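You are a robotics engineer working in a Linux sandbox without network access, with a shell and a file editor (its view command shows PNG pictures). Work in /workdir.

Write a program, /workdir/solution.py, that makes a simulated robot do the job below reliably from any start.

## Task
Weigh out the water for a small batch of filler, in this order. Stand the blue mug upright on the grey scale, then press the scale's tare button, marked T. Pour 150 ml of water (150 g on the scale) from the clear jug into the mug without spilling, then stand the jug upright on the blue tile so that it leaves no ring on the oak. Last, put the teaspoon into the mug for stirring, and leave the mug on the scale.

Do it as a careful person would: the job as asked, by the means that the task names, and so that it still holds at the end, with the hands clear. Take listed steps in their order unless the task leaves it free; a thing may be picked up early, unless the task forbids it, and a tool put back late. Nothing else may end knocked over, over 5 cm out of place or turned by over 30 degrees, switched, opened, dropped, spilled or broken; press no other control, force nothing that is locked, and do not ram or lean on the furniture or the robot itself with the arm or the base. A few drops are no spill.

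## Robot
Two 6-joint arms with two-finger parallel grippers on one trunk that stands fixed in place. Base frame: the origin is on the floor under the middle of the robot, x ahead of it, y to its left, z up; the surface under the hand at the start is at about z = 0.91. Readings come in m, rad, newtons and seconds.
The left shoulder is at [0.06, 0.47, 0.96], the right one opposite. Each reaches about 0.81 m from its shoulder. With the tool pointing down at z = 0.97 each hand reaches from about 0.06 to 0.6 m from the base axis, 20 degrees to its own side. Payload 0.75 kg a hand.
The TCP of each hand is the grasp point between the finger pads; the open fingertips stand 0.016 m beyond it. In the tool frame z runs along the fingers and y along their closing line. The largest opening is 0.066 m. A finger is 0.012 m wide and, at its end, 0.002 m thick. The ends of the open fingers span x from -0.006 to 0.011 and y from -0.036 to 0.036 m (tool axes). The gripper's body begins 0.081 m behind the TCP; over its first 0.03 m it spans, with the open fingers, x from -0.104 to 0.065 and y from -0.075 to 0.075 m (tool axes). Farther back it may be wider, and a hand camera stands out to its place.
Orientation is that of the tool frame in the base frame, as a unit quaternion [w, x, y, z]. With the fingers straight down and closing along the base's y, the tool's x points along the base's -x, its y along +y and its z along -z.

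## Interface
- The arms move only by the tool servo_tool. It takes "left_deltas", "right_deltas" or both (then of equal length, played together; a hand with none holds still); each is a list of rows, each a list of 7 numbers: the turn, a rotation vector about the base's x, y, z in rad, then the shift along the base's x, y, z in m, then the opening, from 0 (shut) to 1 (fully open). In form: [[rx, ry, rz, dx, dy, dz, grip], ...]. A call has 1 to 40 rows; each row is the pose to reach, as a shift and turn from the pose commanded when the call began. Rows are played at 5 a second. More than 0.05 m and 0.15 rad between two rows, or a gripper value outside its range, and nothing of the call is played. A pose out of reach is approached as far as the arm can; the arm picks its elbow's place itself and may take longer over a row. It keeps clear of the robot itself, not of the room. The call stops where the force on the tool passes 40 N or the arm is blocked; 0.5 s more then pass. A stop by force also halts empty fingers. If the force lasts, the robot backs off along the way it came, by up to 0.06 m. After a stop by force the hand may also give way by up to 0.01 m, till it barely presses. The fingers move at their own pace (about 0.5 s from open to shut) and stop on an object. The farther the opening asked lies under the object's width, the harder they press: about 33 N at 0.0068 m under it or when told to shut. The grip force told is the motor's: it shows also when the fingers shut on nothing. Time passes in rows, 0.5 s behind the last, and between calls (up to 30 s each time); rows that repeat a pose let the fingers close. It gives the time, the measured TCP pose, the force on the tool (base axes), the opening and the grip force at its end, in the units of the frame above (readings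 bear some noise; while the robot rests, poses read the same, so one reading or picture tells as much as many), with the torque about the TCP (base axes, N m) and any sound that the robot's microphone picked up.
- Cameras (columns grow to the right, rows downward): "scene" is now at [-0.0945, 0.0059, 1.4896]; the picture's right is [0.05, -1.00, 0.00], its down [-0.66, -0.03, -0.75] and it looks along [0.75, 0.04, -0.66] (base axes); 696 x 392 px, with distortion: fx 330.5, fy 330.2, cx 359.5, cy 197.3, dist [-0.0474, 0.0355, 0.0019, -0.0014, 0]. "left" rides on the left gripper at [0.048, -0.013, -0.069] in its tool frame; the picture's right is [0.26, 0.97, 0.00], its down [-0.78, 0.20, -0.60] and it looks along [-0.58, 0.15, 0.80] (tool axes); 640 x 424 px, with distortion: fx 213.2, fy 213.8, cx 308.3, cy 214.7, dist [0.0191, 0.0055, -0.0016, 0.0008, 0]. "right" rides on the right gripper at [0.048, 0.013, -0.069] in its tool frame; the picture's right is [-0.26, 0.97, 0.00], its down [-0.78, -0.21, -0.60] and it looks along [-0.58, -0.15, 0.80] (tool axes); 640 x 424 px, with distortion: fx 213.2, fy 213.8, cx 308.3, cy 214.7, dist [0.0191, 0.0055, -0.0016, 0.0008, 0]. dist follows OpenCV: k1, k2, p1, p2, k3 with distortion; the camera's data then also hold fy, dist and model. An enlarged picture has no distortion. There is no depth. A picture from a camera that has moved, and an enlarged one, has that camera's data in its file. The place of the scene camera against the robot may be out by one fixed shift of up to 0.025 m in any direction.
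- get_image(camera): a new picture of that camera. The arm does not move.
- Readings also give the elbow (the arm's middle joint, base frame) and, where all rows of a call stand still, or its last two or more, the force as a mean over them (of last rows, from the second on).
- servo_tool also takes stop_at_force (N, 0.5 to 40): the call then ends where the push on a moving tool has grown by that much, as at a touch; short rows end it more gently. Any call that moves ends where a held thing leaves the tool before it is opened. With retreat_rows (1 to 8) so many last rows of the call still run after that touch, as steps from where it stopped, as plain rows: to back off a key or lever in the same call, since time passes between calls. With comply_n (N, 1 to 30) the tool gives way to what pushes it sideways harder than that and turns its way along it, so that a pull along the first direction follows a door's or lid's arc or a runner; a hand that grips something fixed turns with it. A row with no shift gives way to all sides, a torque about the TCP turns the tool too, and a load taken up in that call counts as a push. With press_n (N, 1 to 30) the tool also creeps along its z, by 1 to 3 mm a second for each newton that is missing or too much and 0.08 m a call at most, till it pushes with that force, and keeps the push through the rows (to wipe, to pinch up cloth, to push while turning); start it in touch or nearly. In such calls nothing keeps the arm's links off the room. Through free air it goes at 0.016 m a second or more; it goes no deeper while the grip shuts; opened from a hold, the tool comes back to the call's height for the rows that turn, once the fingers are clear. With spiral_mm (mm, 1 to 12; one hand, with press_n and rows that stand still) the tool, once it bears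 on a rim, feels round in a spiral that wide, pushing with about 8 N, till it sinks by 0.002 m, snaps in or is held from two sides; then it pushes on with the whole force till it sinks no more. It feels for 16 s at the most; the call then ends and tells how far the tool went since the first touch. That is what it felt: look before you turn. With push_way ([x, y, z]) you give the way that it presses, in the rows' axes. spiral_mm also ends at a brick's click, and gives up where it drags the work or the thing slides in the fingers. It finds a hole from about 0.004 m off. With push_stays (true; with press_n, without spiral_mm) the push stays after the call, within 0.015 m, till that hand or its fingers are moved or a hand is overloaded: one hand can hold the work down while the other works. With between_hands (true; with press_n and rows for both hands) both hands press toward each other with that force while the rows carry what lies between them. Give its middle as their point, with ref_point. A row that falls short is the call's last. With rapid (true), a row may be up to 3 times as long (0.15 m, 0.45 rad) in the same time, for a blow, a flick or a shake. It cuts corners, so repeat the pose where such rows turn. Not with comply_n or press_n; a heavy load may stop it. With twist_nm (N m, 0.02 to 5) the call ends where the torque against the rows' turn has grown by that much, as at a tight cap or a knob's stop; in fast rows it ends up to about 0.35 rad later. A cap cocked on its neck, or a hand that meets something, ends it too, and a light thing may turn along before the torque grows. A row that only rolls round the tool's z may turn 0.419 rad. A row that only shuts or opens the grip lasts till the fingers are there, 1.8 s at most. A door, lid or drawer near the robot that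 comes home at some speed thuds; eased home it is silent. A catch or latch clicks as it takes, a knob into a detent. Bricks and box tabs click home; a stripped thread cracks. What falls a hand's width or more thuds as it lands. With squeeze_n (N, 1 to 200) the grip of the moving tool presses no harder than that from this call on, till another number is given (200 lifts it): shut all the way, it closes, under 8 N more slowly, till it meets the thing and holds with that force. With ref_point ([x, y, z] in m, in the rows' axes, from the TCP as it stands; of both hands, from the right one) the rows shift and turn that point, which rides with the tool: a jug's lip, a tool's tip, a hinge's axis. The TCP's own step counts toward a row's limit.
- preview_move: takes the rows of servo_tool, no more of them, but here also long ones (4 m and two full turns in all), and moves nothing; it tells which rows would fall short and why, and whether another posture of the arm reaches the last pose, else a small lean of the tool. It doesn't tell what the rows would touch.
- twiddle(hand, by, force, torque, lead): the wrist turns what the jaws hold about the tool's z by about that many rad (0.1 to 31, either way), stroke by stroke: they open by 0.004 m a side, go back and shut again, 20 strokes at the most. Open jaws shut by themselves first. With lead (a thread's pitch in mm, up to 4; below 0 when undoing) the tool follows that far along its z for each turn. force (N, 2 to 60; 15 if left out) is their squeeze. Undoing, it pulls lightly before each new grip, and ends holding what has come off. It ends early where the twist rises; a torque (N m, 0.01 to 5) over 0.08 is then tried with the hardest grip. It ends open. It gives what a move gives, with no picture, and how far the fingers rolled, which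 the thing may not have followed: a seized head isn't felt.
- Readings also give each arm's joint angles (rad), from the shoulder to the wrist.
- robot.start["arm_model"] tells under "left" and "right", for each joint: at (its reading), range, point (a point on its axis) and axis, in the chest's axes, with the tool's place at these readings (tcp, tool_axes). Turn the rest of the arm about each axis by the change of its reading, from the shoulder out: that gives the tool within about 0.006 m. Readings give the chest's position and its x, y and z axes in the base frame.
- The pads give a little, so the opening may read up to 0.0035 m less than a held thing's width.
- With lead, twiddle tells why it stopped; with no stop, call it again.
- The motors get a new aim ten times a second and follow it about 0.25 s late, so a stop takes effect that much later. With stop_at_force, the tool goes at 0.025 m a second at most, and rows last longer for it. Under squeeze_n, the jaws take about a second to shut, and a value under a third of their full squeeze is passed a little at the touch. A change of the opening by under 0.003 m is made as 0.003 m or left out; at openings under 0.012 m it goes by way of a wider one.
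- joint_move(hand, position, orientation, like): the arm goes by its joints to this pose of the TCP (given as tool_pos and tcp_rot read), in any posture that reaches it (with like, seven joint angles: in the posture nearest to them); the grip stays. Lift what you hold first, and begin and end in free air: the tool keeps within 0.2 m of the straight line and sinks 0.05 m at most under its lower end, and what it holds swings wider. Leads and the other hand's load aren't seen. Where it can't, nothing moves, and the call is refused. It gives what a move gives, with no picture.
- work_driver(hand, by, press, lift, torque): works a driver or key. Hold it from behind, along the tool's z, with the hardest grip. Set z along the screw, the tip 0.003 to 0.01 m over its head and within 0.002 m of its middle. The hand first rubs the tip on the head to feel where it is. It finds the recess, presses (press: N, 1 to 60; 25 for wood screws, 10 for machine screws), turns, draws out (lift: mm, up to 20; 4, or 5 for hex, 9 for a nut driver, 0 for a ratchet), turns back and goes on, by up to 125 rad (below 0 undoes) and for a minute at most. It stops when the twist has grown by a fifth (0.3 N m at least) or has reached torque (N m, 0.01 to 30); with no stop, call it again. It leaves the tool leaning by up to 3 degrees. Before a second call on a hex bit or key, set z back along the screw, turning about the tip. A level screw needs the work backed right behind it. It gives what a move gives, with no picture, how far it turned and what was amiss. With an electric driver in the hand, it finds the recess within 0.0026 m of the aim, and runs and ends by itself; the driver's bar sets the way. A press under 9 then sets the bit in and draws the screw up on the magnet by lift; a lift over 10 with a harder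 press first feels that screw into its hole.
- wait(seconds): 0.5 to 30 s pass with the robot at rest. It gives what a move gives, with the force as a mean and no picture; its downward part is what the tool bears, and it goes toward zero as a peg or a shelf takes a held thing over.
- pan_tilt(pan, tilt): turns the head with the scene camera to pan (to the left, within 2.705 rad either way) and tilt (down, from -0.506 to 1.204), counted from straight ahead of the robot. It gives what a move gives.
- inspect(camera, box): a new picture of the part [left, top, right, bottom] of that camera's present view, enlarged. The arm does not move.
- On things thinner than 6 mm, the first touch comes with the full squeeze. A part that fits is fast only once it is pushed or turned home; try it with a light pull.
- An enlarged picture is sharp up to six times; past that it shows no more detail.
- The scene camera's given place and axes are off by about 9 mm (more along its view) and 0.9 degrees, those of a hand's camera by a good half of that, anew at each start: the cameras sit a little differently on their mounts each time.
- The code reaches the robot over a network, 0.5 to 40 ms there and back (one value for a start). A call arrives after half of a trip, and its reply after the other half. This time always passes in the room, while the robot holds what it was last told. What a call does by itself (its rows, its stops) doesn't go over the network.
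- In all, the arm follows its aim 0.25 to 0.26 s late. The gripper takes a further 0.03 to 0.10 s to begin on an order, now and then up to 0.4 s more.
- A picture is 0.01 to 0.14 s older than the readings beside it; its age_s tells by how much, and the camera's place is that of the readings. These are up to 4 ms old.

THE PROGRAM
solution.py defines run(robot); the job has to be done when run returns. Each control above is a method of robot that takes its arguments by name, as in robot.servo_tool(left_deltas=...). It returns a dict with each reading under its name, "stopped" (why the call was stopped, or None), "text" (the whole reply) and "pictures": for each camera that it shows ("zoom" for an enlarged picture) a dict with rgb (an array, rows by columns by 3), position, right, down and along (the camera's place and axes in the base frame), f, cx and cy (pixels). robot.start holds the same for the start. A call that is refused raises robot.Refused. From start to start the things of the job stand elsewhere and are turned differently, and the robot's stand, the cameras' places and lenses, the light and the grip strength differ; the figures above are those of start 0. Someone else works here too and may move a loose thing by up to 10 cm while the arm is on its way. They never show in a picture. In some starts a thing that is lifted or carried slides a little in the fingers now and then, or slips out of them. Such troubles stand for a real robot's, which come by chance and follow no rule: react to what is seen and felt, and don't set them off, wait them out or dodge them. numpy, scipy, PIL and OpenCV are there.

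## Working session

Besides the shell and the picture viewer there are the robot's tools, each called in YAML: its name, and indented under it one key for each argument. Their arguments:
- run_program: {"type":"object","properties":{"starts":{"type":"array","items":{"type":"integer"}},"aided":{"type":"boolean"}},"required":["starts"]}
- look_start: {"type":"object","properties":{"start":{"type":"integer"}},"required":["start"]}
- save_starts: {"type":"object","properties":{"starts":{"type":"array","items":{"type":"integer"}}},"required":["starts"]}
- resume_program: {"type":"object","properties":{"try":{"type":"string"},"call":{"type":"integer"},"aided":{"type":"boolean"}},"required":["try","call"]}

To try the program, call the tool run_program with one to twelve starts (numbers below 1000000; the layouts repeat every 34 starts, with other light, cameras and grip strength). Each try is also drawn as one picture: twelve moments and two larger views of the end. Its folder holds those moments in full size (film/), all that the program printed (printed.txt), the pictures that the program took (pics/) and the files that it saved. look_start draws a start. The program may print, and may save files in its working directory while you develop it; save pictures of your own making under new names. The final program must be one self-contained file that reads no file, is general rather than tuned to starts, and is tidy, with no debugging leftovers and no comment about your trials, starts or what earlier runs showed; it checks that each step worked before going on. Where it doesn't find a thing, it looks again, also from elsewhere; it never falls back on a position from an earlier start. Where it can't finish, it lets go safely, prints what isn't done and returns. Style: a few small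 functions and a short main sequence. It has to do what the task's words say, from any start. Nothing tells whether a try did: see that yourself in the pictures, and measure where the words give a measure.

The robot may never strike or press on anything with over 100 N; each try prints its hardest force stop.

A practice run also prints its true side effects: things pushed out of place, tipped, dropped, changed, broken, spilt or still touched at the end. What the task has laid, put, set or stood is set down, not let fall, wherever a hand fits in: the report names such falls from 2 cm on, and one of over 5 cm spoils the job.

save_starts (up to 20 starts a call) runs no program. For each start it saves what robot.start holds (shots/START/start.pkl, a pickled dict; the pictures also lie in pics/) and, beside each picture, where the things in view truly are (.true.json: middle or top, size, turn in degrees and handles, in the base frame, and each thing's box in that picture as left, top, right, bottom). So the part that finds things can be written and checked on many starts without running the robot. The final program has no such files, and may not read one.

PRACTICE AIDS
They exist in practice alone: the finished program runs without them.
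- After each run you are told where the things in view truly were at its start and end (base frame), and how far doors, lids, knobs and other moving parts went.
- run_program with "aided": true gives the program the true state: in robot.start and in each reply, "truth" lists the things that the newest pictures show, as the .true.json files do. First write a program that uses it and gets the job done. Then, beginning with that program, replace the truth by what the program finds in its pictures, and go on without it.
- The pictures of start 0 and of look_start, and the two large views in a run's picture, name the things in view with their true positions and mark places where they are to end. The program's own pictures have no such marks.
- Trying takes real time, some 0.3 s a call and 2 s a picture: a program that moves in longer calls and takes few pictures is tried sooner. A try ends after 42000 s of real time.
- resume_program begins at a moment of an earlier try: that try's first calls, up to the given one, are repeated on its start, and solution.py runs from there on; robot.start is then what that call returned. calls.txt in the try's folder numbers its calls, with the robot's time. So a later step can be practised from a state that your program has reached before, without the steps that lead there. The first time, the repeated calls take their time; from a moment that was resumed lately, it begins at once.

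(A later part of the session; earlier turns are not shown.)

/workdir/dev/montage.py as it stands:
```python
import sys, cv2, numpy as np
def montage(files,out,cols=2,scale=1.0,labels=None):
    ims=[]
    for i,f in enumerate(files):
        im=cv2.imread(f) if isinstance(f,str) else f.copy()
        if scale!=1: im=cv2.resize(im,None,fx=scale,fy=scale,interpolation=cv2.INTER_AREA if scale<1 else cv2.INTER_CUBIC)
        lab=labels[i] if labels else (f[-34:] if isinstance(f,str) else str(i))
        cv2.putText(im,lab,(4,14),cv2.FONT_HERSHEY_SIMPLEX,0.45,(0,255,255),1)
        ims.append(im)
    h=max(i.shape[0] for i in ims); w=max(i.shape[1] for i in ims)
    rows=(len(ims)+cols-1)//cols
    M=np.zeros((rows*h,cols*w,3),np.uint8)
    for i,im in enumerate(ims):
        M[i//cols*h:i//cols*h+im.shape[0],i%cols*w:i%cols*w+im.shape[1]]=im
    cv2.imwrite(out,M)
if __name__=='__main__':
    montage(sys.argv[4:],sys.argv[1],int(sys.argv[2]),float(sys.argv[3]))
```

View /workdir/dev/m1.png

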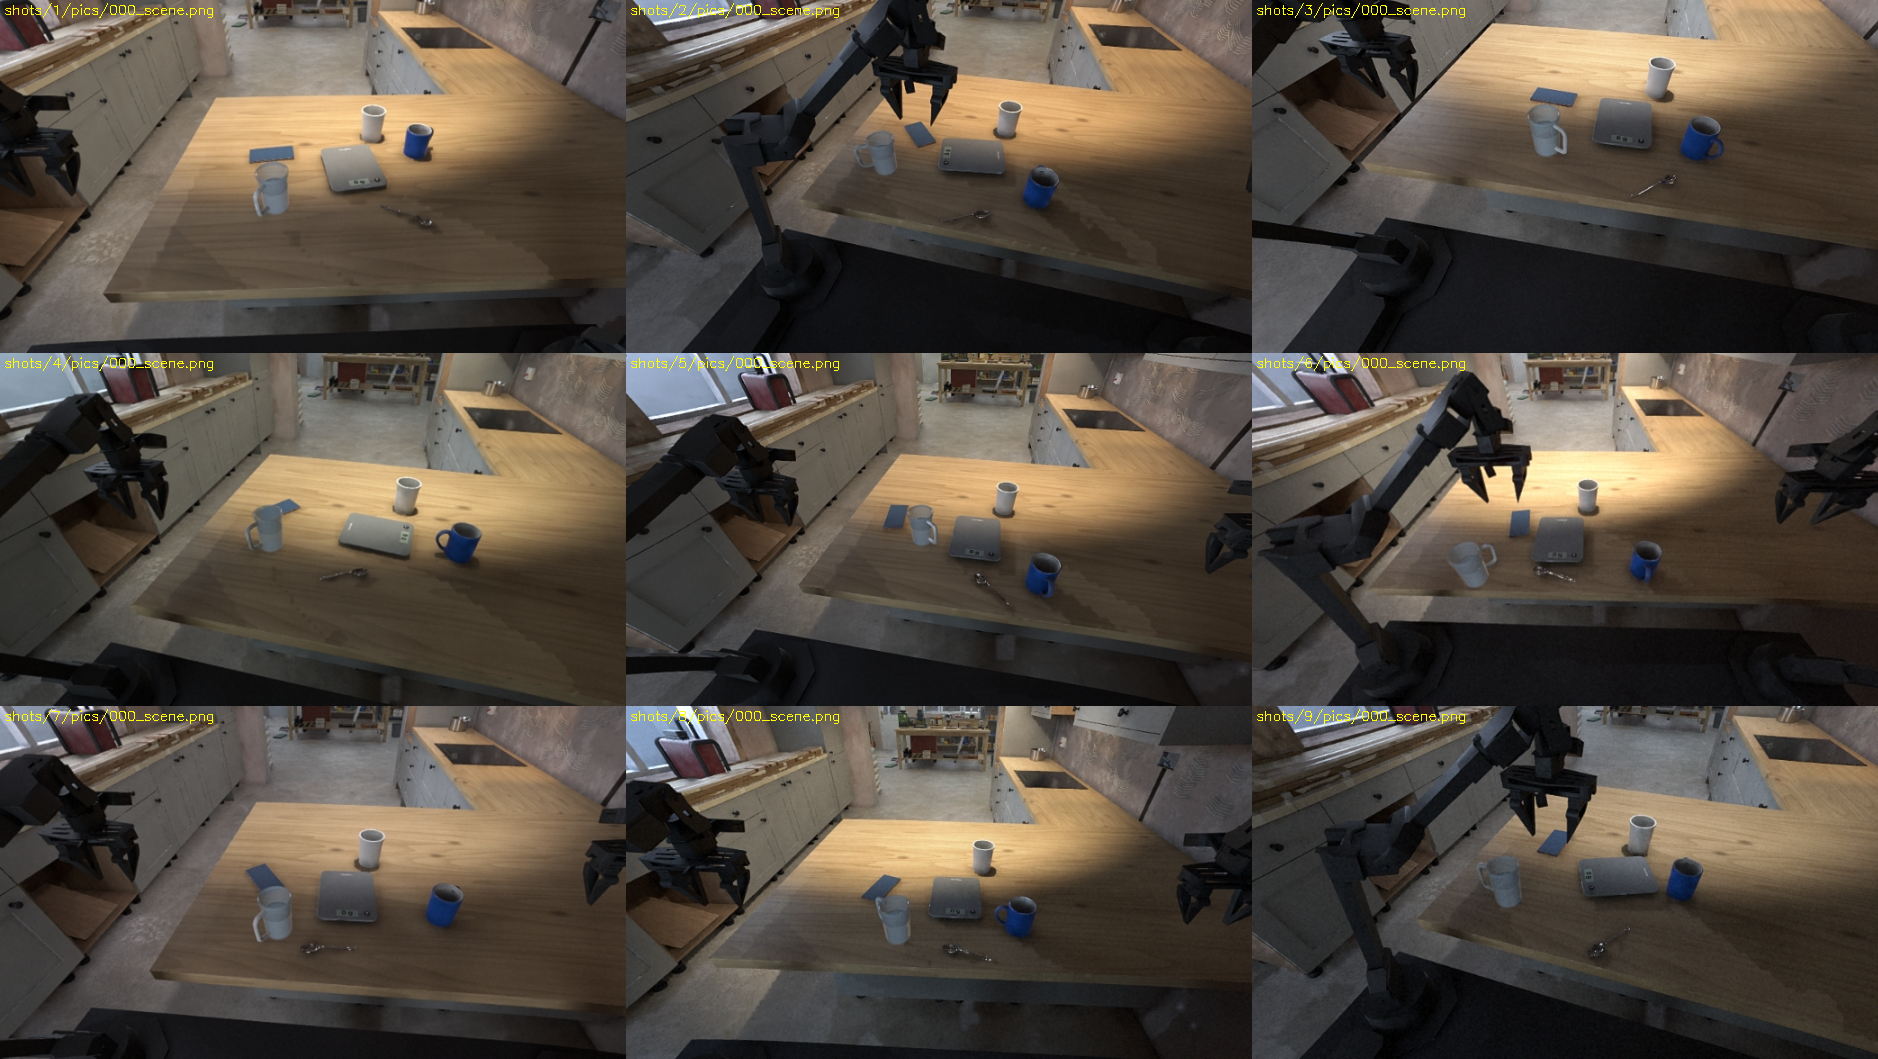

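View /workdir/dev/m2.png

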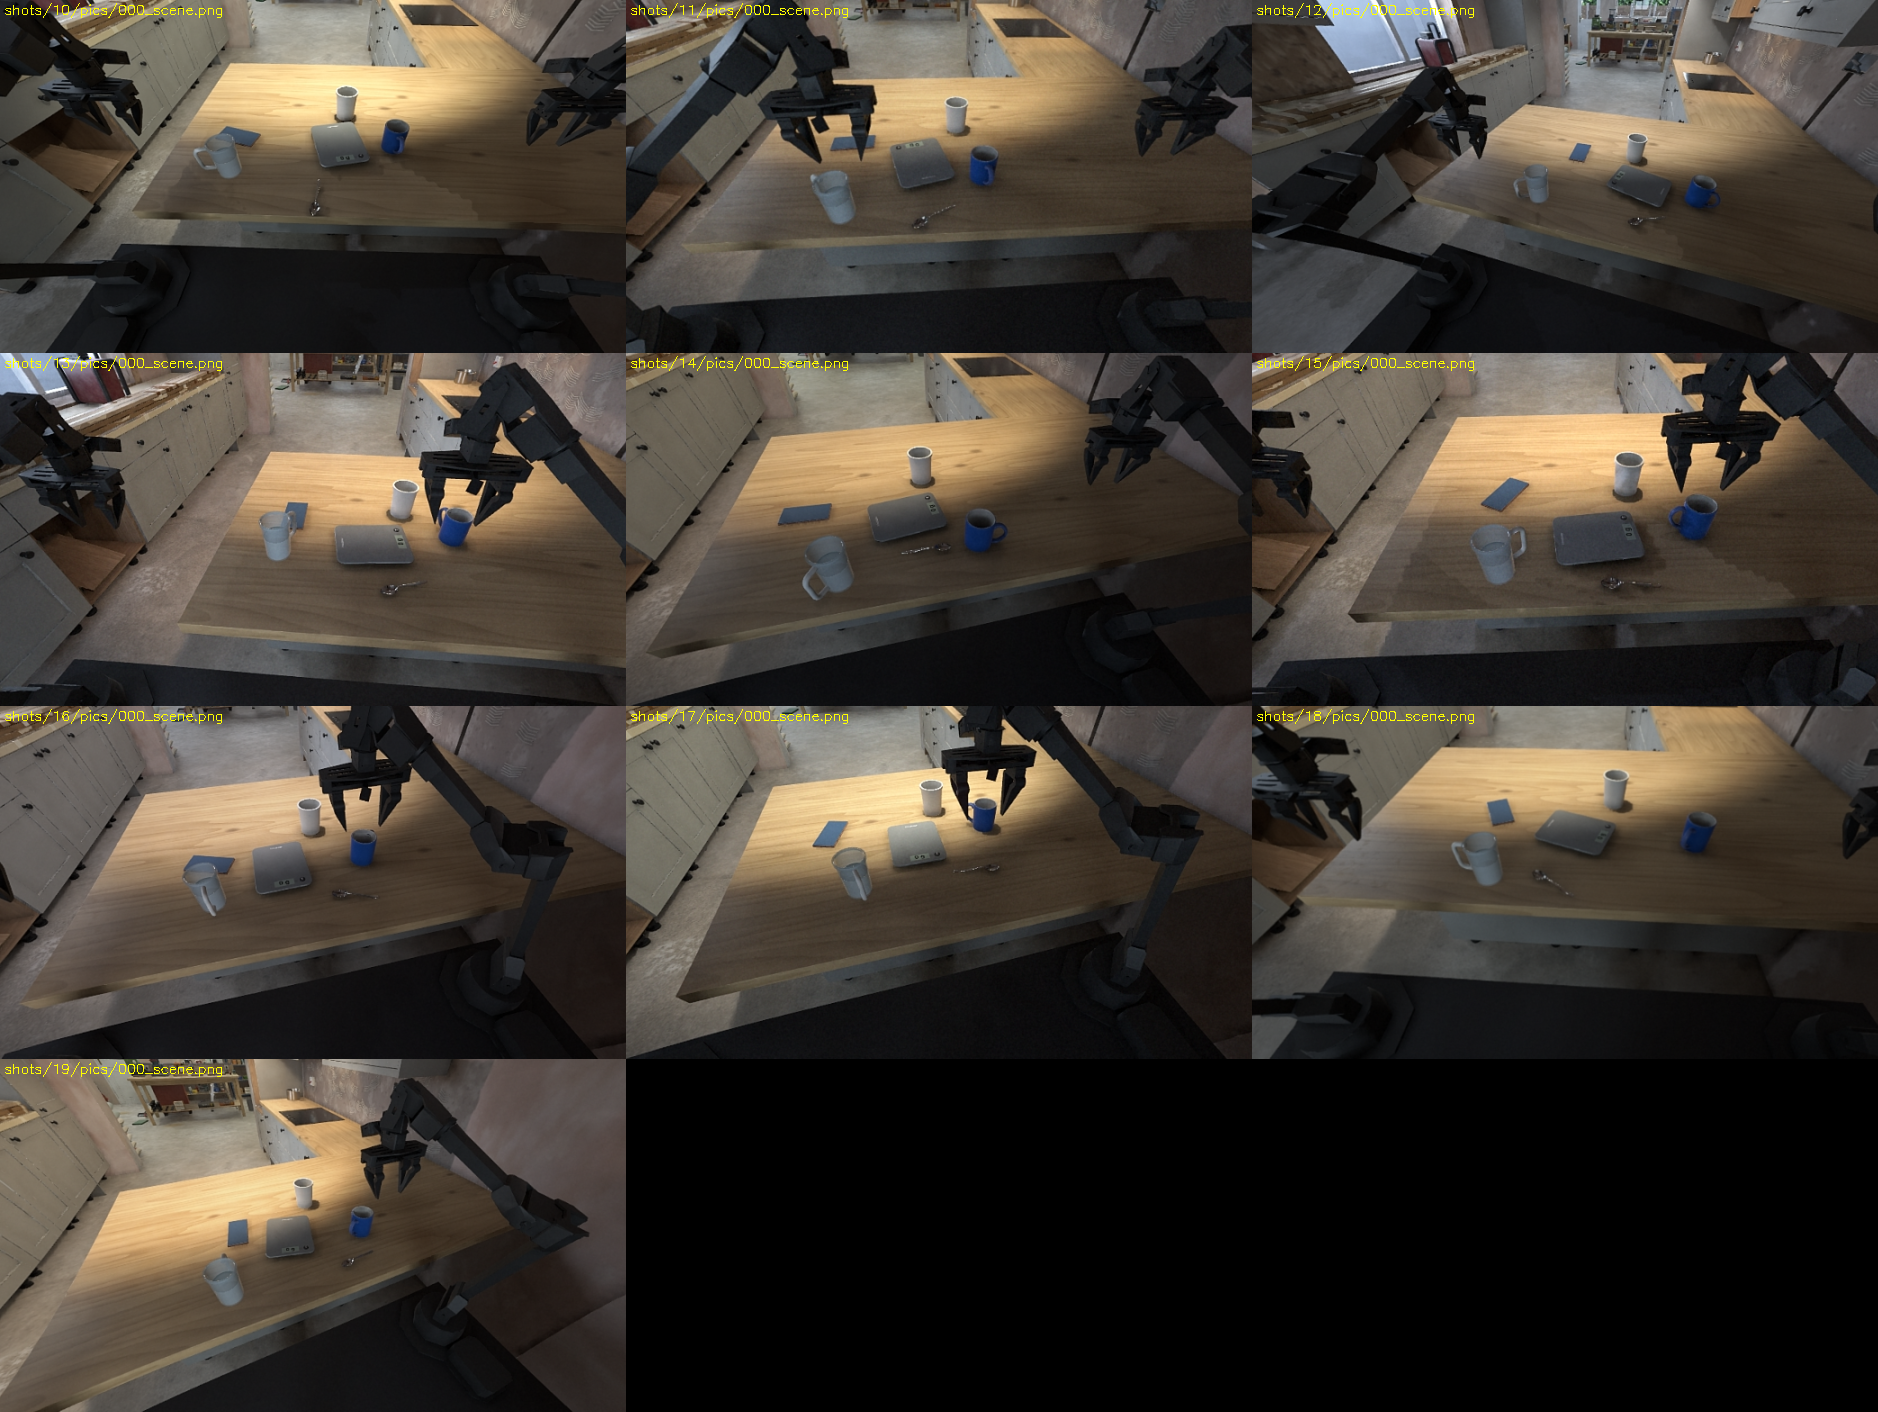

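```bash
cd /workdir; cat > solution.py <<'E'
import numpy as np, pickle
def run(robot):
    s=robot.start
    print(s.keys())
    print(s.get('truth'))
    out={}
    for t in s['truth'] if isinstance(s['truth'],list) else s['truth']['things']:
        if 'button' in t['name']: continue
        b=t.get('box')
        print(t)
    import json
    tr=s['truth'] if isinstance(s['truth'],list) else s['truth']['things']
    p=s['pictures']['scene']
    for t in tr:
        if 'button' in t['name']: continue
        c=np.array(t['centre'])-p['position']
        u=p['cx']+p['f']*(c@p['right'])/(c@p['along']); v=p['cy']+p['f']*(c@p['down'])/(c@p['along'])
        r=robot.inspect(camera='scene',box=[int(u-50),int(v-42),int(u+50),int(v+42)])
        z=r['pictures']['zoom']
        print(t['name'],{k:(v if k!='rgb' else v.shape) for k,v in z.items()})
        print(r['text'])
        out[t['name']]=z
    pickle.dump(out,open('zooms.pkl','wb'))
E
```

```text
(no output)
```

run_program:
  starts: [3]
  aided: true

```text
start 3: the program ran to its end; ended at 0 s after 5 calls; force stops 0; side effects: none; picture: runs/002_start3/film.png
truly, at the start (base frame, m): mug middle [0.486, -0.212, 0.957], turned -142.0 degrees; batch scale middle [0.58, 0.006, 0.919], turned -90.0 degrees; batch scale tare button middle [0.494, -0.049, 0.929], slid to -0.0 (shut 0.0, open 0.002); gauging jug middle [0.425, 0.194, 0.97], turned -123.0 degrees; navy wall tile middle [0.682, 0.252, 0.914], turned -96.0 degrees; teaspoon middle [0.344, -0.086, 0.917], turned -54.0 degrees
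truly, at the end (base frame, m): mug middle [0.486, -0.212, 0.957], turned -142.0 degrees; batch scale middle [0.58, 0.006, 0.919], turned -90.0 degrees; batch scale tare button middle [0.494, -0.049, 0.929], slid to -0.0 (shut 0.0, open 0.002); gauging jug middle [0.425, 0.194, 0.97], turned -123.0 degrees; navy wall tile middle [0.682, 0.252, 0.914], turned -96.0 degrees; teaspoon middle [0.344, -0.086, 0.917], turned -54.0 degrees
truly, parts that move: batch scale tare button slides from 0 (shut) to 2 (open) mm: -0 at the start, -0 to -0 on the way, -0 at the end
0.14, 0.029, 0.014], 'yaw': -54.0, 'tilt': 0, 'foot_top_z': [0.91, 0.924], 'handles': [[0.333, -0.07, 0.917]]}]
{'name': 'mug', 'centre': [0.486, -0.212, 0.957], 'size': [0.116, 0.078, 0.095], 'yaw': -142.0, 'tilt': 0, 'foot_top_z': [0.91, 1.005], 'handles': [[0.444, -0.245, 0.965]]}
{'name': 'batch scale', 'centre': [0.58, 0.006, 0.919], 'size': [0.17, 0.22, 0.018], 'yaw': -90.0, 'tilt': 0, 'foot_top_z': [0.91, 0.928]}
{'name': 'gauging jug', 'centre': [0.425, 0.194, 0.97], 'size': [0.124, 0.078, 0.12], 'yaw': -123.0, 'tilt': 0, 'foot_top_z': [0.91, 1.03], 'handles': [[0.396, 0.149, 0.978]]}
{'name': 'navy wall tile', 'centre': [0.682, 0.252, 0.914], 'size': [0.15, 0.075, 0.008], 'yaw': -96.0, 'tilt': 0, 'foot_top_z': [0.91, 0.918]}
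{'name': 'teaspoon', 'centre': [0.344, -0.086, 0.917], 'size': [0.14, 0.029, 0.014], 'yaw': -54.0, 'tilt': 0, 'foot_top_z': [0.91, 0.924], 'handles': [[0.333, -0.07, 0.917]]}
mug {'position': array([-0.1075,  0.0162,  1.4725]), 'right': array([ 0.1613, -0.9869,  0.    ]), 'down': array([-0.76  , -0.1242, -0.638 ]), 'along': array([ 0.6296,  0.1029, -0.7701]), 'f': 1355.8, 'cx': -239.9, 'cy': 372.8, 'age_s': 0.072, 'rgb': (390, 696, 3)}
4.55 times; it has an f, cx and cy of its own
batch scale {'position': array([-0.1075,  0.0162,  1.4725]), 'right': array([ 0.1613, -0.9869,  0.    ]), 'down': array([-0.76  , -0.1242, -0.638 ]), 'along': array([ 0.6296,  0.1029, -0.7701]), 'f': 1362.4, 'cx': 155.8, 'cy': 468.4, 'age_s': 0.069, 'rgb': (390, 696, 3)}
4.57 times; it has an f, cx and cy of its own
gauging jug {'position': array([-0.1075,  0.0162,  1.4725]), 'right': array([ 0.1613, -0.9869,  0.    ]), 'down': array([-0.76  , -0.1242, -0.638 ]), 'along': array([ 0.6296,  0.1029, -0.7701]), 'f': 1370.4, 'cx': 516.6, 'cy': 395.5, 'age_s': 0.089, 'rgb': (390, 696, 3)}
4.60 times; it has an f, cx and cy of its own
navy wall tile {'position': array([-0.1075,  0.0162,  1.4725]), 'right': array([ 0.1613, -0.9869,  0.    ]), 'down': array([-0.76  , -0.1242, -0.638 ]), 'along': array([ 0.6296,  0.1029, -0.7701]), 'f': 1357.1, 'cx': 501.8, 'cy': 591.5, 'age_s': 0.086, 'rgb': (390, 696, 3)}
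4.55 times; it has an f, cx and cy of its own
teaspoon {'position': array([-0.1075,  0.0162,  1.4725]), 'right': array([ 0.1613, -0.9869,  0.    ]), 'down': array([-0.76  , -0.1242, -0.638 ]), 'along': array([ 0.6296,  0.1029, -0.7701]), 'f': 1370.4, 'cx': 7.3, 'cy': 150.1, 'age_s': 0.072, 'rgb': (390, 696, 3)}
4.60 times; it has an f, cx and cy of its own
```

```bash
cd /workdir; ls -R runs/002_start3 | head -40; cat runs/002_start3/calls.txt; python3 dev/montage.py dev/m1.png 2 1 runs/002_start3/pics/*zoom*.png
```

```text
runs/002_start3:
calls.txt
film
film.png
pics
printed.txt
solution.py
zooms.pkl

runs/002_start3/film:
00_0s.png
01_0s.png
02_0s.png
03_0s.png
04_0s.png
05_0s.png
06_0s.png
07_0s.png
08_0s.png
09_0s.png
10_0s.png
11_0s.png

runs/002_start3/pics:
000_left.json
000_left.png
000_right.json
000_right.png
000_scene.json
000_scene.png
001_zoom.json
001_zoom.png
002_zoom.json
002_zoom.png
003_zoom.json
003_zoom.png
004_zoom.json
004_zoom.png
005_zoom.json
005_zoom.png
1 0.0 s inspect
2 0.1 s inspect
3 0.1 s inspect
4 0.1 s inspect
5 0.1 s inspect
```

View /workdir/dev/m1.png

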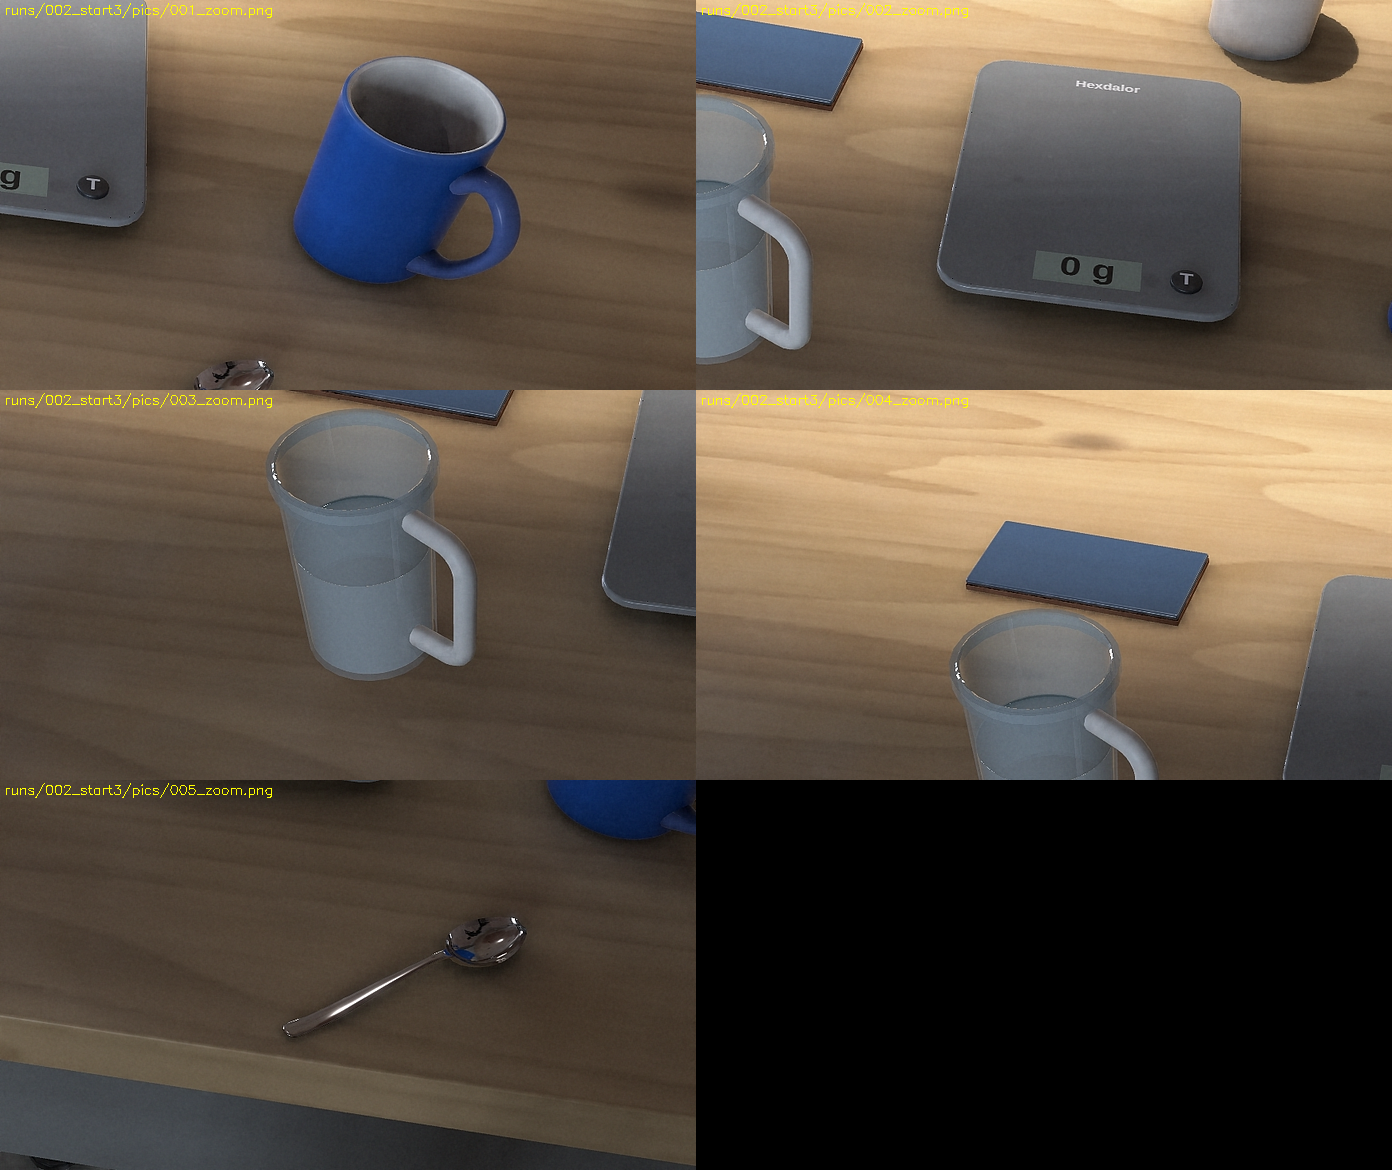

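```bash
cd /workdir; cat > solution.py <<'E'
import numpy as np, pickle, time, os
from scipy.spatial.transform import Rotation as Ro
def show(r):
    print(r['text']); print({k:v for k,v in r.items() if k not in('text','pictures','truth')}.keys(), list(r['pictures']))
def zoom(robot,P,w=70):
    p=robot.start['pictures']['scene']
    c=np.array(P)-p['position']
    u=p['cx']+p['f']*(c@p['right'])/(c@p['along']); v=p['cy']+p['f']*(c@p['down'])/(c@p['along'])
    return robot.inspect(camera='scene',box=[max(0,int(u-w*1.77)),max(0,int(v-w)),min(696,int(u+w*1.77)),min(392,int(v+w))])
def run(robot):
    print(os.getcwd(), os.listdir('.'), os.path.exists('/workdir/dev/montage.py'))
    print([m for m in dir(robot) if not m.startswith('_')])
    t=time.time()
    rows=[[0,0,0,0.0,0.33*k/12,-0.12*k/12,1] for k in range(1,13)]
    r=robot.preview_move(right_deltas=rows); show(r)
    r=robot.servo_tool(right_deltas=rows); show(r); print(time.time()-t)
    r=robot.wait(seconds=1); show(r); print(time.time()-t)
    zoom(robot,[0.3,-0.14,1.12])
    rows=[[0,0,-1.57*k/12,0.0,0,0,1] for k in range(1,13)]
    r=robot.servo_tool(right_deltas=rows); show(r); print(time.time()-t)
    zoom(robot,[0.3,-0.14,1.12])
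    rows=[[0,0,-1.0*k/12,0.0,0,0,0] for k in range(1,13)]
    r=robot.servo_tool(right_deltas=rows); show(r); print(time.time()-t)
    zoom(robot,[0.3,-0.14,1.12])
    rows=[[0,0,-0.001,0.0,0,0.001,0]]
    r=robot.servo_tool(right_deltas=rows); show(r); print(time.time()-t)
    r=robot.get_image(camera='left'); show(r); print(time.time()-t)
    r=robot.pan_tilt(pan=0.2,tilt=0.7); show(r); print(time.time()-t)
E
```

```text
(no output)
```

run_program:
  starts: [3]
  aided: true

```text
start 3: the program ran to its end; ended at 11 s after 11 calls; force stops 0; side effects: none; picture: runs/003_start3/film.png
truly, at the start (base frame, m): mug middle [0.486, -0.212, 0.957], turned -142.0 degrees; batch scale middle [0.58, 0.006, 0.919], turned -90.0 degrees; batch scale tare button middle [0.494, -0.049, 0.929], slid to -0.0 (shut 0.0, open 0.002); gauging jug middle [0.425, 0.194, 0.97], turned -123.0 degrees; navy wall tile middle [0.682, 0.252, 0.914], turned -96.0 degrees; teaspoon middle [0.344, -0.086, 0.917], turned -54.0 degrees
truly, at the end (base frame, m): mug middle [0.486, -0.212, 0.957], turned -142.0 degrees; batch scale middle [0.58, 0.006, 0.919], turned -90.0 degrees; batch scale tare button middle [0.494, -0.049, 0.929], slid to -0.0 (shut 0.0, open 0.002); gauging jug middle [0.425, 0.194, 0.97], turned -123.0 degrees; navy wall tile middle [0.682, 0.252, 0.914], turned -96.0 degrees; teaspoon middle [0.344, -0.086, 0.917], turned -54.0 degrees
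truly, parts that move: batch scale tare button slides from 0 (shut) to 2 (open) mm: -0 at the start, -0 to -0 on the way, -0 at the end
ol's z of", 'chest position', 'chest axes', 'head pan, tilt']) []
10.088688373565674
time: 10.3
left_tool_pos: [0.3005, 0.4702, 1.1579]
left_tcp_rot: [-0.004, 0.001, 1.0, 0.0]
left_force: [-0.5, 0.2, -1.1]
left_moment: [-0.09, -0.14, -0.02]
left_grip_width: 0.0661
left_grip_force: 0.0
left_joint angles: [0.0, -0.335, 0.0, 1.585, 0.0, 1.902, -0.003]
left_elbow: [0.018, 0.47, 1.263]
right_tool_pos: [0.2998, -0.1411, 1.0351]
right_tcp_rot: [0.004, 0.872, 0.489, -0.009]
right_force: [-9.4, -12.0, -6.4]
right_moment: [0.14, -0.22, 0.02]
right_grip_width: 0.0
right_grip_force: 23.4
right_joint angles: [0.941, 0.176, 0.0, 1.428, 0.002, 1.557, 3.058]
right_elbow: [0.1251, -0.3802, 1.2451]
right joints allow a turn about the tool's z of: [0.0, -6.109]
chest position: [-0.0001, 0.0, 0.9601]
chest axes: [[1.0, 0.0, 0.0], [0.0, 1.0, 0.0], [0.0, 0.0, 1.0]]
head pan, tilt: [0.162, 0.88]
dict_keys(['stopped', 'time', 'left_tool_pos', 'left_tcp_rot', 'left_force', 'left_moment', 'left_grip_width', 'left_grip_force', 'left_joint angles', 'left_elbow', 'right_tool_pos', 'right_tcp_rot', 'right_force', 'right_moment', 'right_grip_width', 'right_grip_force', 'right_joint angles', 'right_elbow', "right joints allow a turn about the tool's z of", 'chest position', 'chest axes', 'head pan, tilt']) []
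11.224503993988037
taken
dict_keys(['stopped', 'taken']) ['left']
11.680720090866089
time: 11.4
left_tool_pos: [0.3004, 0.4702, 1.1579]
left_tcp_rot: [-0.004, 0.001, 1.0, 0.0]
left_force: [-1.0, -0.8, -0.5]
left_moment: [-0.05, -0.19, -0.07]
left_grip_width: 0.0661
left_grip_force: 0.0
left_joint angles: [0.0, -0.335, 0.0, 1.585, 0.0, 1.902, -0.003]
left_elbow: [0.018, 0.47, 1.263]
right_tool_pos: [0.3, -0.141, 1.0354]
right_tcp_rot: [0.004, 0.872, 0.489, -0.009]
right_force: [-8.1, -9.1, -5.3]
right_moment: [0.09, -0.22, 0.03]
right_grip_width: 0.0
right_grip_force: 22.4
right_joint angles: [0.939, 0.176, 0.0, 1.428, 0.002, 1.557, 3.058]
right_elbow: [0.1261, -0.3801, 1.2449]
chest position: [-0.0001, 0.0, 0.9601]
chest axes: [[1.0, 0.0, 0.0], [0.0, 1.0, 0.0], [0.0, 0.0, 1.0]]
head pan, tilt: [0.201, 0.698]
dict_keys(['stopped', 'time', 'left_tool_pos', 'left_tcp_rot', 'left_force', 'left_moment', 'left_grip_width', 'left_grip_force', 'left_joint angles', 'left_elbow', 'right_tool_pos', 'right_tcp_rot', 'right_force', 'right_moment', 'right_grip_width', 'right_grip_force', 'right_joint angles', 'right_elbow', 'chest position', 'chest axes', 'head pan, tilt']) []
12.768677711486816
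```

```bash
cd /workdir; grep -v -E '^(left_|chest|head|dict_keys)' runs/003_start3/printed.txt | cut -c1-400 | head -90; ls runs/003_start3/pics;  python3 dev/montage.py dev/m1.png 2 1 runs/003_start3/pics/*zoom*.png
```

```text
/workdir/runs/003_start3 ['.link', 'solution.py', 'printed.txt', 'pics'] True
['Refused', 'start']
every row is in reach
time: 3.0
right_tool_pos: [0.2969, -0.1439, 1.0362]
right_tcp_rot: [-0.005, 0.002, 1.0, -0.007]
right_force: [-8.9, -12.1, -5.5]
right_moment: [-0.36, 0.12, 0.04]
right_grip_width: 0.0661
right_grip_force: 0.1
right_joint angles: [0.942, 0.161, 0.0, 1.445, 0.0, 1.553, 0.944]
right_elbow: [0.123, -0.3839, 1.2469]
right joints allow a turn about the tool's z of: [2.094, -4.014]
2.9669277667999268
time: 4.5
right_tool_pos: [0.2971, -0.1429, 1.0363]
right_tcp_rot: [-0.004, 0.001, 1.0, -0.006]
right_force: [-8.0, -12.4, -4.3]
right_mean force: [-8.2, -12.64, -5.29]
right_moment: [-0.27, 0.13, 0.04]
right_grip_width: 0.0661
right_grip_force: 0.0
right_joint angles: [0.944, 0.164, 0.0, 1.442, 0.002, 1.553, 0.944]
right_elbow: [0.1232, -0.383, 1.2458]
4.29514741897583
time: 7.4
right_tool_pos: [0.2982, -0.1406, 1.0351]
right_tcp_rot: [0.004, 0.705, 0.709, -0.01]
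right_force: [-9.0, -12.6, -7.5]
right_moment: [0.2, -0.27, -0.03]
right_grip_width: 0.0661
right_grip_force: 0.0
right_joint angles: [0.948, 0.175, 0.0, 1.431, -0.005, 1.557, 2.51]
right_elbow: [0.1251, -0.3802, 1.2451]
right joints allow a turn about the tool's z of: [0.524, -5.585]
7.489652872085571
time: 9.6
right_tool_pos: [0.2997, -0.1412, 1.035]
right_tcp_rot: [0.004, 0.872, 0.489, -0.01]
right_force: [-6.1, -6.4, -3.5]
right_moment: [-0.2, -0.01, 0.02]
right_grip_width: 0.0
right_grip_force: 22.6
right_joint angles: [0.941, 0.176, 0.0, 1.429, 0.0, 1.557, 3.058]
right_elbow: [0.1251, -0.3802, 1.2451]
right hand out of reach, approached as far as the arm can: row 8 (row 8: joint 6 at its end (1 is at the shoulder); short by 0.002 m and 0.122 rad)
right joints allow a turn about the tool's z of: [0.0, -6.109]
10.088688373565674
time: 10.3
right_tool_pos: [0.2998, -0.1411, 1.0351]
right_tcp_rot: [0.004, 0.872, 0.489, -0.009]
right_force: [-9.4, -12.0, -6.4]
right_moment: [0.14, -0.22, 0.02]
right_grip_width: 0.0
right_grip_force: 23.4
right_joint angles: [0.941, 0.176, 0.0, 1.428, 0.002, 1.557, 3.058]
right_elbow: [0.1251, -0.3802, 1.2451]
right joints allow a turn about the tool's z of: [0.0, -6.109]
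11.224503993988037
taken
11.680720090866089
time: 11.4
right_tool_pos: [0.3, -0.141, 1.0354]
right_tcp_rot: [0.004, 0.872, 0.489, -0.009]
right_force: [-8.1, -9.1, -5.3]
right_moment: [0.09, -0.22, 0.03]
right_grip_width: 0.0
right_grip_force: 22.4
right_joint angles: [0.939, 0.176, 0.0, 1.428, 0.002, 1.557, 3.058]
right_elbow: [0.1261, -0.3801, 1.2449]
12.768677711486816
000_left.json
000_left.png
000_right.json
000_right.png
000_scene.json
000_scene.png
004_zoom.json
004_zoom.png
007_zoom.json
007_zoom.png
009_zoom.json
009_zoom.png
011_left.json
011_left.png
```

View /workdir/dev/m1.png

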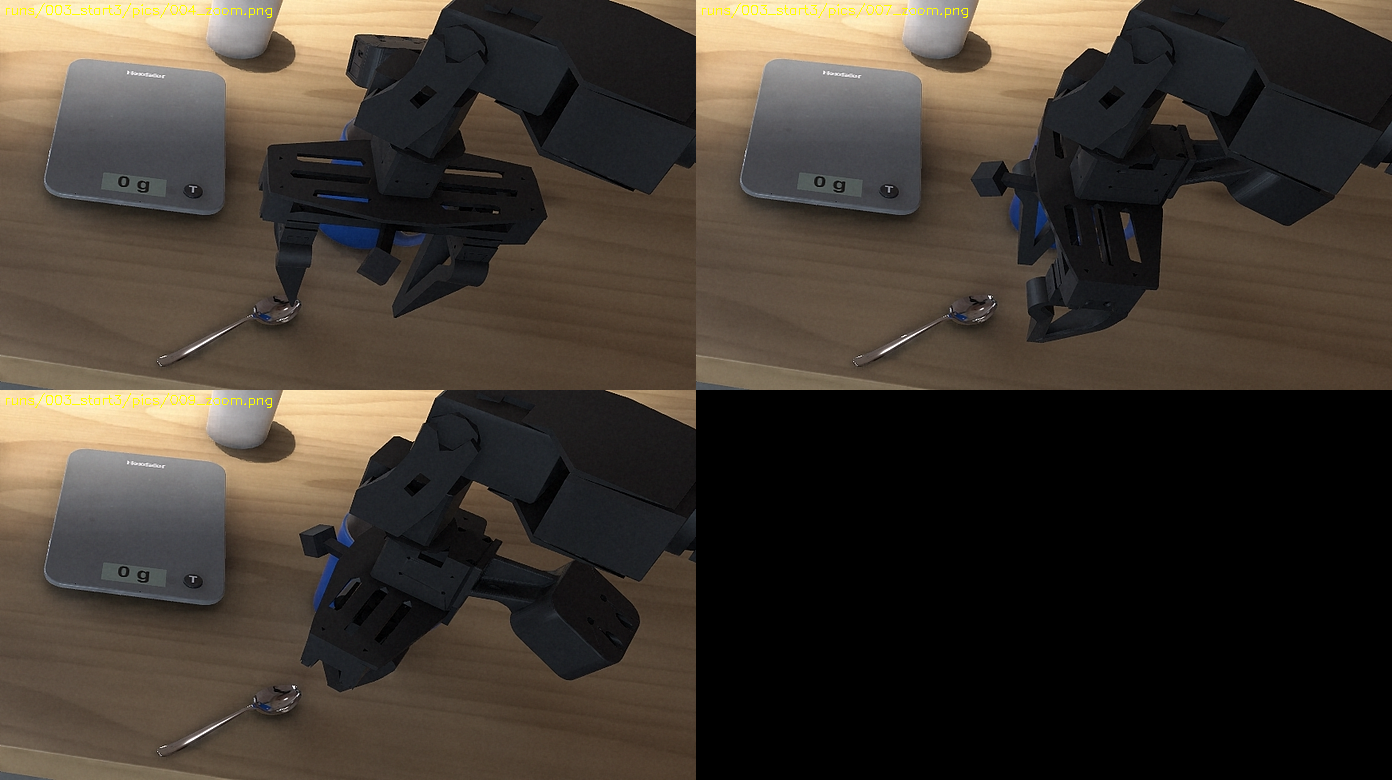

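```bash
cd /workdir; cat > dev/kin.py <<'E'
import numpy as np
from scipy.spatial.transform import Rotation as Ro
UP=np.array([0,0,1.0])
SH={'left':np.array([0.06,0.47,0.96]),'right':np.array([0.06,-0.47,0.96])}
SG={'left':np.array([-1,1,1,-1,1,-1.]),'right':np.ones(6)}
L1,L2,L3,KINK=0.3058,0.300,0.1997,0.1961
LO=np.array([-3.054,-1.815,0.035,-3.054,-1.8326,-3.054]); HI=np.array([3.054,1.2217,3.1067,3.054,2.199,3.054])
def rz(a): c,s=np.cos(a),np.sin(a); return np.array([[c,-s,0],[s,c,0],[0,0,1.]])
def ry(a): c,s=np.cos(a),np.sin(a); return np.array([[c,0,s],[0,1,0],[-s,0,c]])
def rx(a): c,s=np.cos(a),np.sin(a); return np.array([[1,0,0],[0,c,-s],[0,s,c]])
def rv(v): return Ro.from_rotvec(v).as_matrix()
def lg(R): return Ro.from_matrix(R).as_rotvec()
def T(R=np.eye(3),p=(0,0,0)):
    M=np.eye(4); M[:3,:3]=R; M[:3,3]=p; return M
def inv(M): return T(M[:3,:3].T,-M[:3,:3].T@M[:3,3])
def fk(side,q):
    A=rz(q[0]); e=SH[side]+L1*(A@ry(q[1]+KINK))[:,2]; B=A@ry(q[1]+q[2]); w=e+L2*B[:,2]
    R=B@rz(q[3])@ry(q[4])@rz(q[5]); return T(R,w+L3*R[:,2])
def ik(side,M,near=None):
    w=M[:3,3]-L3*M[:3,2]-SH[side]; d=np.linalg.norm(w)
    if d>L1+L2-0.001 or d<0.1: return None
    q1=np.arctan2(w[1],w[0]); el=np.arccos((d*d-L1*L1-L2*L2)/(2*L1*L2))
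    a=np.arctan2(np.hypot(w[0],w[1]),w[2])-np.arctan2(L2*np.sin(el),L1+L2*np.cos(el))
    W=(rz(q1)@ry(a+el)).T@M[:3,:3]; out=[]
    for s in (1,-1):
        q=np.array([q1,a-KINK,el+KINK,np.arctan2(s*W[1,2],s*W[0,2]),s*np.arccos(np.clip(W[2,2],-1,1)),np.arctan2(s*W[2,1],-s*W[2,0])])
        if (q>LO+0.03).all() and (q<HI-0.03).all(): out.append(q)
    if not out: return None
    near=np.zeros(6) if near is None else near
    return min(out,key=lambda q:np.abs(q-near).sum())
def tool(p,az,pitch,roll=0):
    "z points along azimuth az, pitched down by pitch; roll 0 has the camera below"
    return T(rz(az)@ry(np.pi/2+pitch)@rz(roll),p)
def pose(r,side):
    w,x,y,z=r[side+'_tcp_rot']; return T(Ro.from_quat([x,y,z,w]).as_matrix(),r[side+'_tool_pos'])
def joints(r,side): return np.delete(np.array(r[side+'_joint angles']),2)*SG[side]
def interp(A,B,t): return T(rv(t*lg(B[:3,:3]@A[:3,:3].T))@A[:3,:3],A[:3,3]+t*(B[:3,3]-A[:3,3]))
class Arm:
    def __init__(s,robot,side):
        s.robot,s.side=robot,side; s.r=robot.start; s.cmd=pose(s.r,side); s.grip=min(1,s.r[side+'_grip_width']/0.066)
    @property
    def q(s): return joints(s.r,s.side)
    @property
    def at(s): return pose(s.r,s.side)
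    def play(s,poses,grip=None,**kw):
        if grip is not None: s.grip=grip
        for i in range(0,len(poses),40):
            part=poses[i:i+40]
            rows=[[*map(float,lg(P[:3,:3]@s.cmd[:3,:3].T)),*map(float,P[:3,3]-s.cmd[:3,3]),float(s.grip)] for P in part]
            s.r=s.robot.servo_tool(**{s.side+'_deltas':rows},**kw)
            s.cmd=part[-1]
            extra=[l for l in s.r['text'].split('\n') if ':' not in l or 'reach' in l or 'stop' in l or 'sound' in l]
            if extra or s.r['stopped']: print('  !!',s.r['stopped'],extra)
            if s.r['stopped']: s.cmd=s.at; break
        return s.r
    def line(s,B,v=0.02,w=0.08,**kw):
        A=s.cmd; n=int(np.ceil(max(np.linalg.norm(B[:3,3]-A[:3,3])/v,np.linalg.norm(lg(B[:3,:3]@A[:3,:3].T))/w,1)))
        return s.play([interp(A,B,(k+1)/n) for k in range(n)],**kw)
    def goto(s,B,**kw):
        q0=ik(s.side,s.cmd,s.q); q1=ik(s.side,B,q0)
        if q1 is None: print('no ik'); return None
        n=int(np.ceil(max(np.abs(q1-q0).sum()/0.13,np.abs(q1-q0)[:3].sum()/0.055,1)))
        return s.play([fk(s.side,q0+(q1-q0)*(k+1)/n) for k in range(n)],**kw)
    def shift(s,d,**kw): return s.line(T(s.cmd[:3,:3],s.cmd[:3,3]+d),**kw)
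    def setgrip(s,g,**kw): return s.play([s.cmd]*2,grip=g,**kw)
    def settle(s,B,n=2):
        for _ in range(n):
            E=B@inv(s.at); s.play([E@s.cmd]*2)
E
cat > solution.py <<'E'
import sys; sys.path.insert(0,'/workdir/dev')
import numpy as np, pickle, time
from kin import *
def run(robot):
    tr={t['name']:t for t in robot.start['truth']}
    sc=np.array(tr['batch scale']['centre']); rng=np.random.default_rng(1)
    log=[]
    for side in ('right','left'):
        a=Arm(robot,side); home=a.cmd.copy()
        print('fk err',fk(side,a.q)-a.at)
        a.shift([0,0,0.08]); high=a.cmd.copy()
        n=0
        while n<14:
            p=sc+[rng.uniform(-0.3,0.0),rng.uniform(-0.05,0.25)*(1 if side=='left' else -1),0]; p[2]=rng.uniform(1.12,1.22)
            az=np.arctan2(*(p-SH[side])[1::-1])+rng.uniform(-0.7,0.7)
            M=tool(p,az,rng.uniform(0.5,1.7),rng.uniform(-2.8,2.8))
            q=ik(side,M,a.q)
            if q is None or abs(q[4])<0.3 or abs(q[3])>1.3: continue
            c=inv(M)@np.r_[sc,1]; c=c[:3]-[0.048,0,-0.069]; c/=np.linalg.norm(c)
            if c@np.array([-0.26,0,0.965])<0.96: continue
            if (M@[-0.11,0,-0.09,1])[2]<1.08: continue
            a.goto(M); n+=1
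            pic=robot.get_image(camera=side)['pictures'][side]
            log.append(dict(side=side,q=a.q,at=a.at,cmd=a.cmd,pic=pic,force=a.r[side+'_force']))
            print(np.round(a.q,2),np.round(a.at[:3,3]-M[:3,3],4),np.round(np.degrees(lg(a.at[:3,:3]@M[:3,:3].T)),2))
        a.goto(high)
    pickle.dump(dict(log=log,truth=tr,start=robot.start),open('log.pkl','wb'))
E
```

```text
(no output)
```

run_program:
  starts: [3,7]
  aided: true

```text
start 3: the program crashed; ended at 2 s after 1 calls; force stops 0; side effects: none; picture: runs/004_start3/film.png
truly, at the start (base frame, m): mug middle [0.486, -0.212, 0.957], turned -142.0 degrees; batch scale middle [0.58, 0.006, 0.919], turned -90.0 degrees; batch scale tare button middle [0.494, -0.049, 0.929], slid to -0.0 (shut 0.0, open 0.002); gauging jug middle [0.425, 0.194, 0.97], turned -123.0 degrees; navy wall tile middle [0.682, 0.252, 0.914], turned -96.0 degrees; teaspoon middle [0.344, -0.086, 0.917], turned -54.0 degrees
truly, at the end (base frame, m): mug middle [0.486, -0.212, 0.957], turned -142.0 degrees; batch scale middle [0.58, 0.006, 0.919], turned -90.0 degrees; batch scale tare button middle [0.494, -0.049, 0.929], slid to -0.0 (shut 0.0, open 0.002); gauging jug middle [0.425, 0.194, 0.97], turned -123.0 degrees; navy wall tile middle [0.682, 0.252, 0.914], turned -96.0 degrees; teaspoon middle [0.344, -0.086, 0.917], turned -54.0 degrees
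truly, parts that move: batch scale tare button slides from 0 (shut) to 2 (open) mm: -0 at the start, -0 to -0 on the way, -0 at the end
fk err [[ 1.11924690e-05 -6.38697139e-04 -1.40994819e-03 -1.22522550e-04]
 [-6.40439159e-04  1.29687443e-06 -1.16012468e-04 -2.21773077e-05]
 [ 1.40851342e-03 -1.12813139e-04  1.20448023e-05 -1.39288310e-04]
 [ 0.00000000e+00  0.00000000e+00  0.00000000e+00  0.00000000e+00]]
Traceback (most recent call last):
  File "solution.py", line 22, in run
    a.goto(M); n+=1
    ~~~~~~^^^
  File "/workdir/dev/kin.py", line 62, in goto
    n=int(np.ceil(max(np.abs(q1-q0).sum()/0.13,np.abs(q1-q0)[:3].sum()/0.055,1)))
                             ~~^~~
TypeError: unsupported operand type(s) for -: 'float' and 'NoneType'

start 7: the program crashed; ended at 2 s after 1 calls; force stops 0; side effects: none; picture: runs/004_start7/film.png
truly, at the start (base frame, m): mug middle [0.484, -0.277, 0.957], turned -44.0 degrees; batch scale middle [0.537, -0.001, 0.919], turned -89.0 degrees; batch scale tare button middle [0.452, -0.058, 0.929], slid to -0.0 (shut 0.0, open 0.002); gauging jug middle [0.372, 0.188, 0.97], turned 155.0 degrees; navy wall tile middle [0.603, 0.272, 0.914], turned 38.0 degrees; teaspoon middle [0.335, 0.042, 0.917], turned 97.0 degrees
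truly, at the end (base frame, m): mug middle [0.484, -0.277, 0.957], turned -44.0 degrees; batch scale middle [0.537, -0.001, 0.919], turned -89.0 degrees; batch scale tare button middle [0.452, -0.058, 0.929], slid to -0.0 (shut 0.0, open 0.002); gauging jug middle [0.372, 0.188, 0.97], turned 155.0 degrees; navy wall tile middle [0.603, 0.272, 0.914], turned 38.0 degrees; teaspoon middle [0.335, 0.042, 0.917], turned 97.0 degrees
truly, parts that move: batch scale tare button slides from 0 (shut) to 2 (open) mm: -0 at the start, -0 to -0 on the way, -0 at the end
fk err [[ 8.04352313e-06  3.59595383e-04 -1.40396289e-03  2.87099869e-04]
 [ 3.57486357e-04  1.55446303e-06 -9.60207796e-05  7.78226923e-05]
 [ 1.40502421e-03 -9.30575201e-05  9.22878160e-06 -1.73445205e-04]
 [ 0.00000000e+00  0.00000000e+00  0.00000000e+00  0.00000000e+00]]
Traceback (most recent call last):
  File "solution.py", line 22, in run
    a.goto(M); n+=1
    ~~~~~~^^^
  File "/workdir/dev/kin.py", line 62, in goto
    n=int(np.ceil(max(np.abs(q1-q0).sum()/0.13,np.abs(q1-q0)[:3].sum()/0.055,1)))
                             ~~^~~
TypeError: unsupported operand type(s) for -: 'float' and 'NoneType'
```

```bash
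cd /workdir; sed -i 's/a.shift(\[0,0,0.08\]); high=a.cmd.copy()/high=tool(a.cmd[:3,3]+[0.05,0,0.05],0,1.2); a.goto(high)/' solution.py; sed -i 's/q0=ik(s.side,s.cmd,s.q); q1/q0=ik(s.side,s.cmd,s.q); q0=s.q if q0 is None else q0; q1/' dev/kin.py
```

```text
(no output)
```

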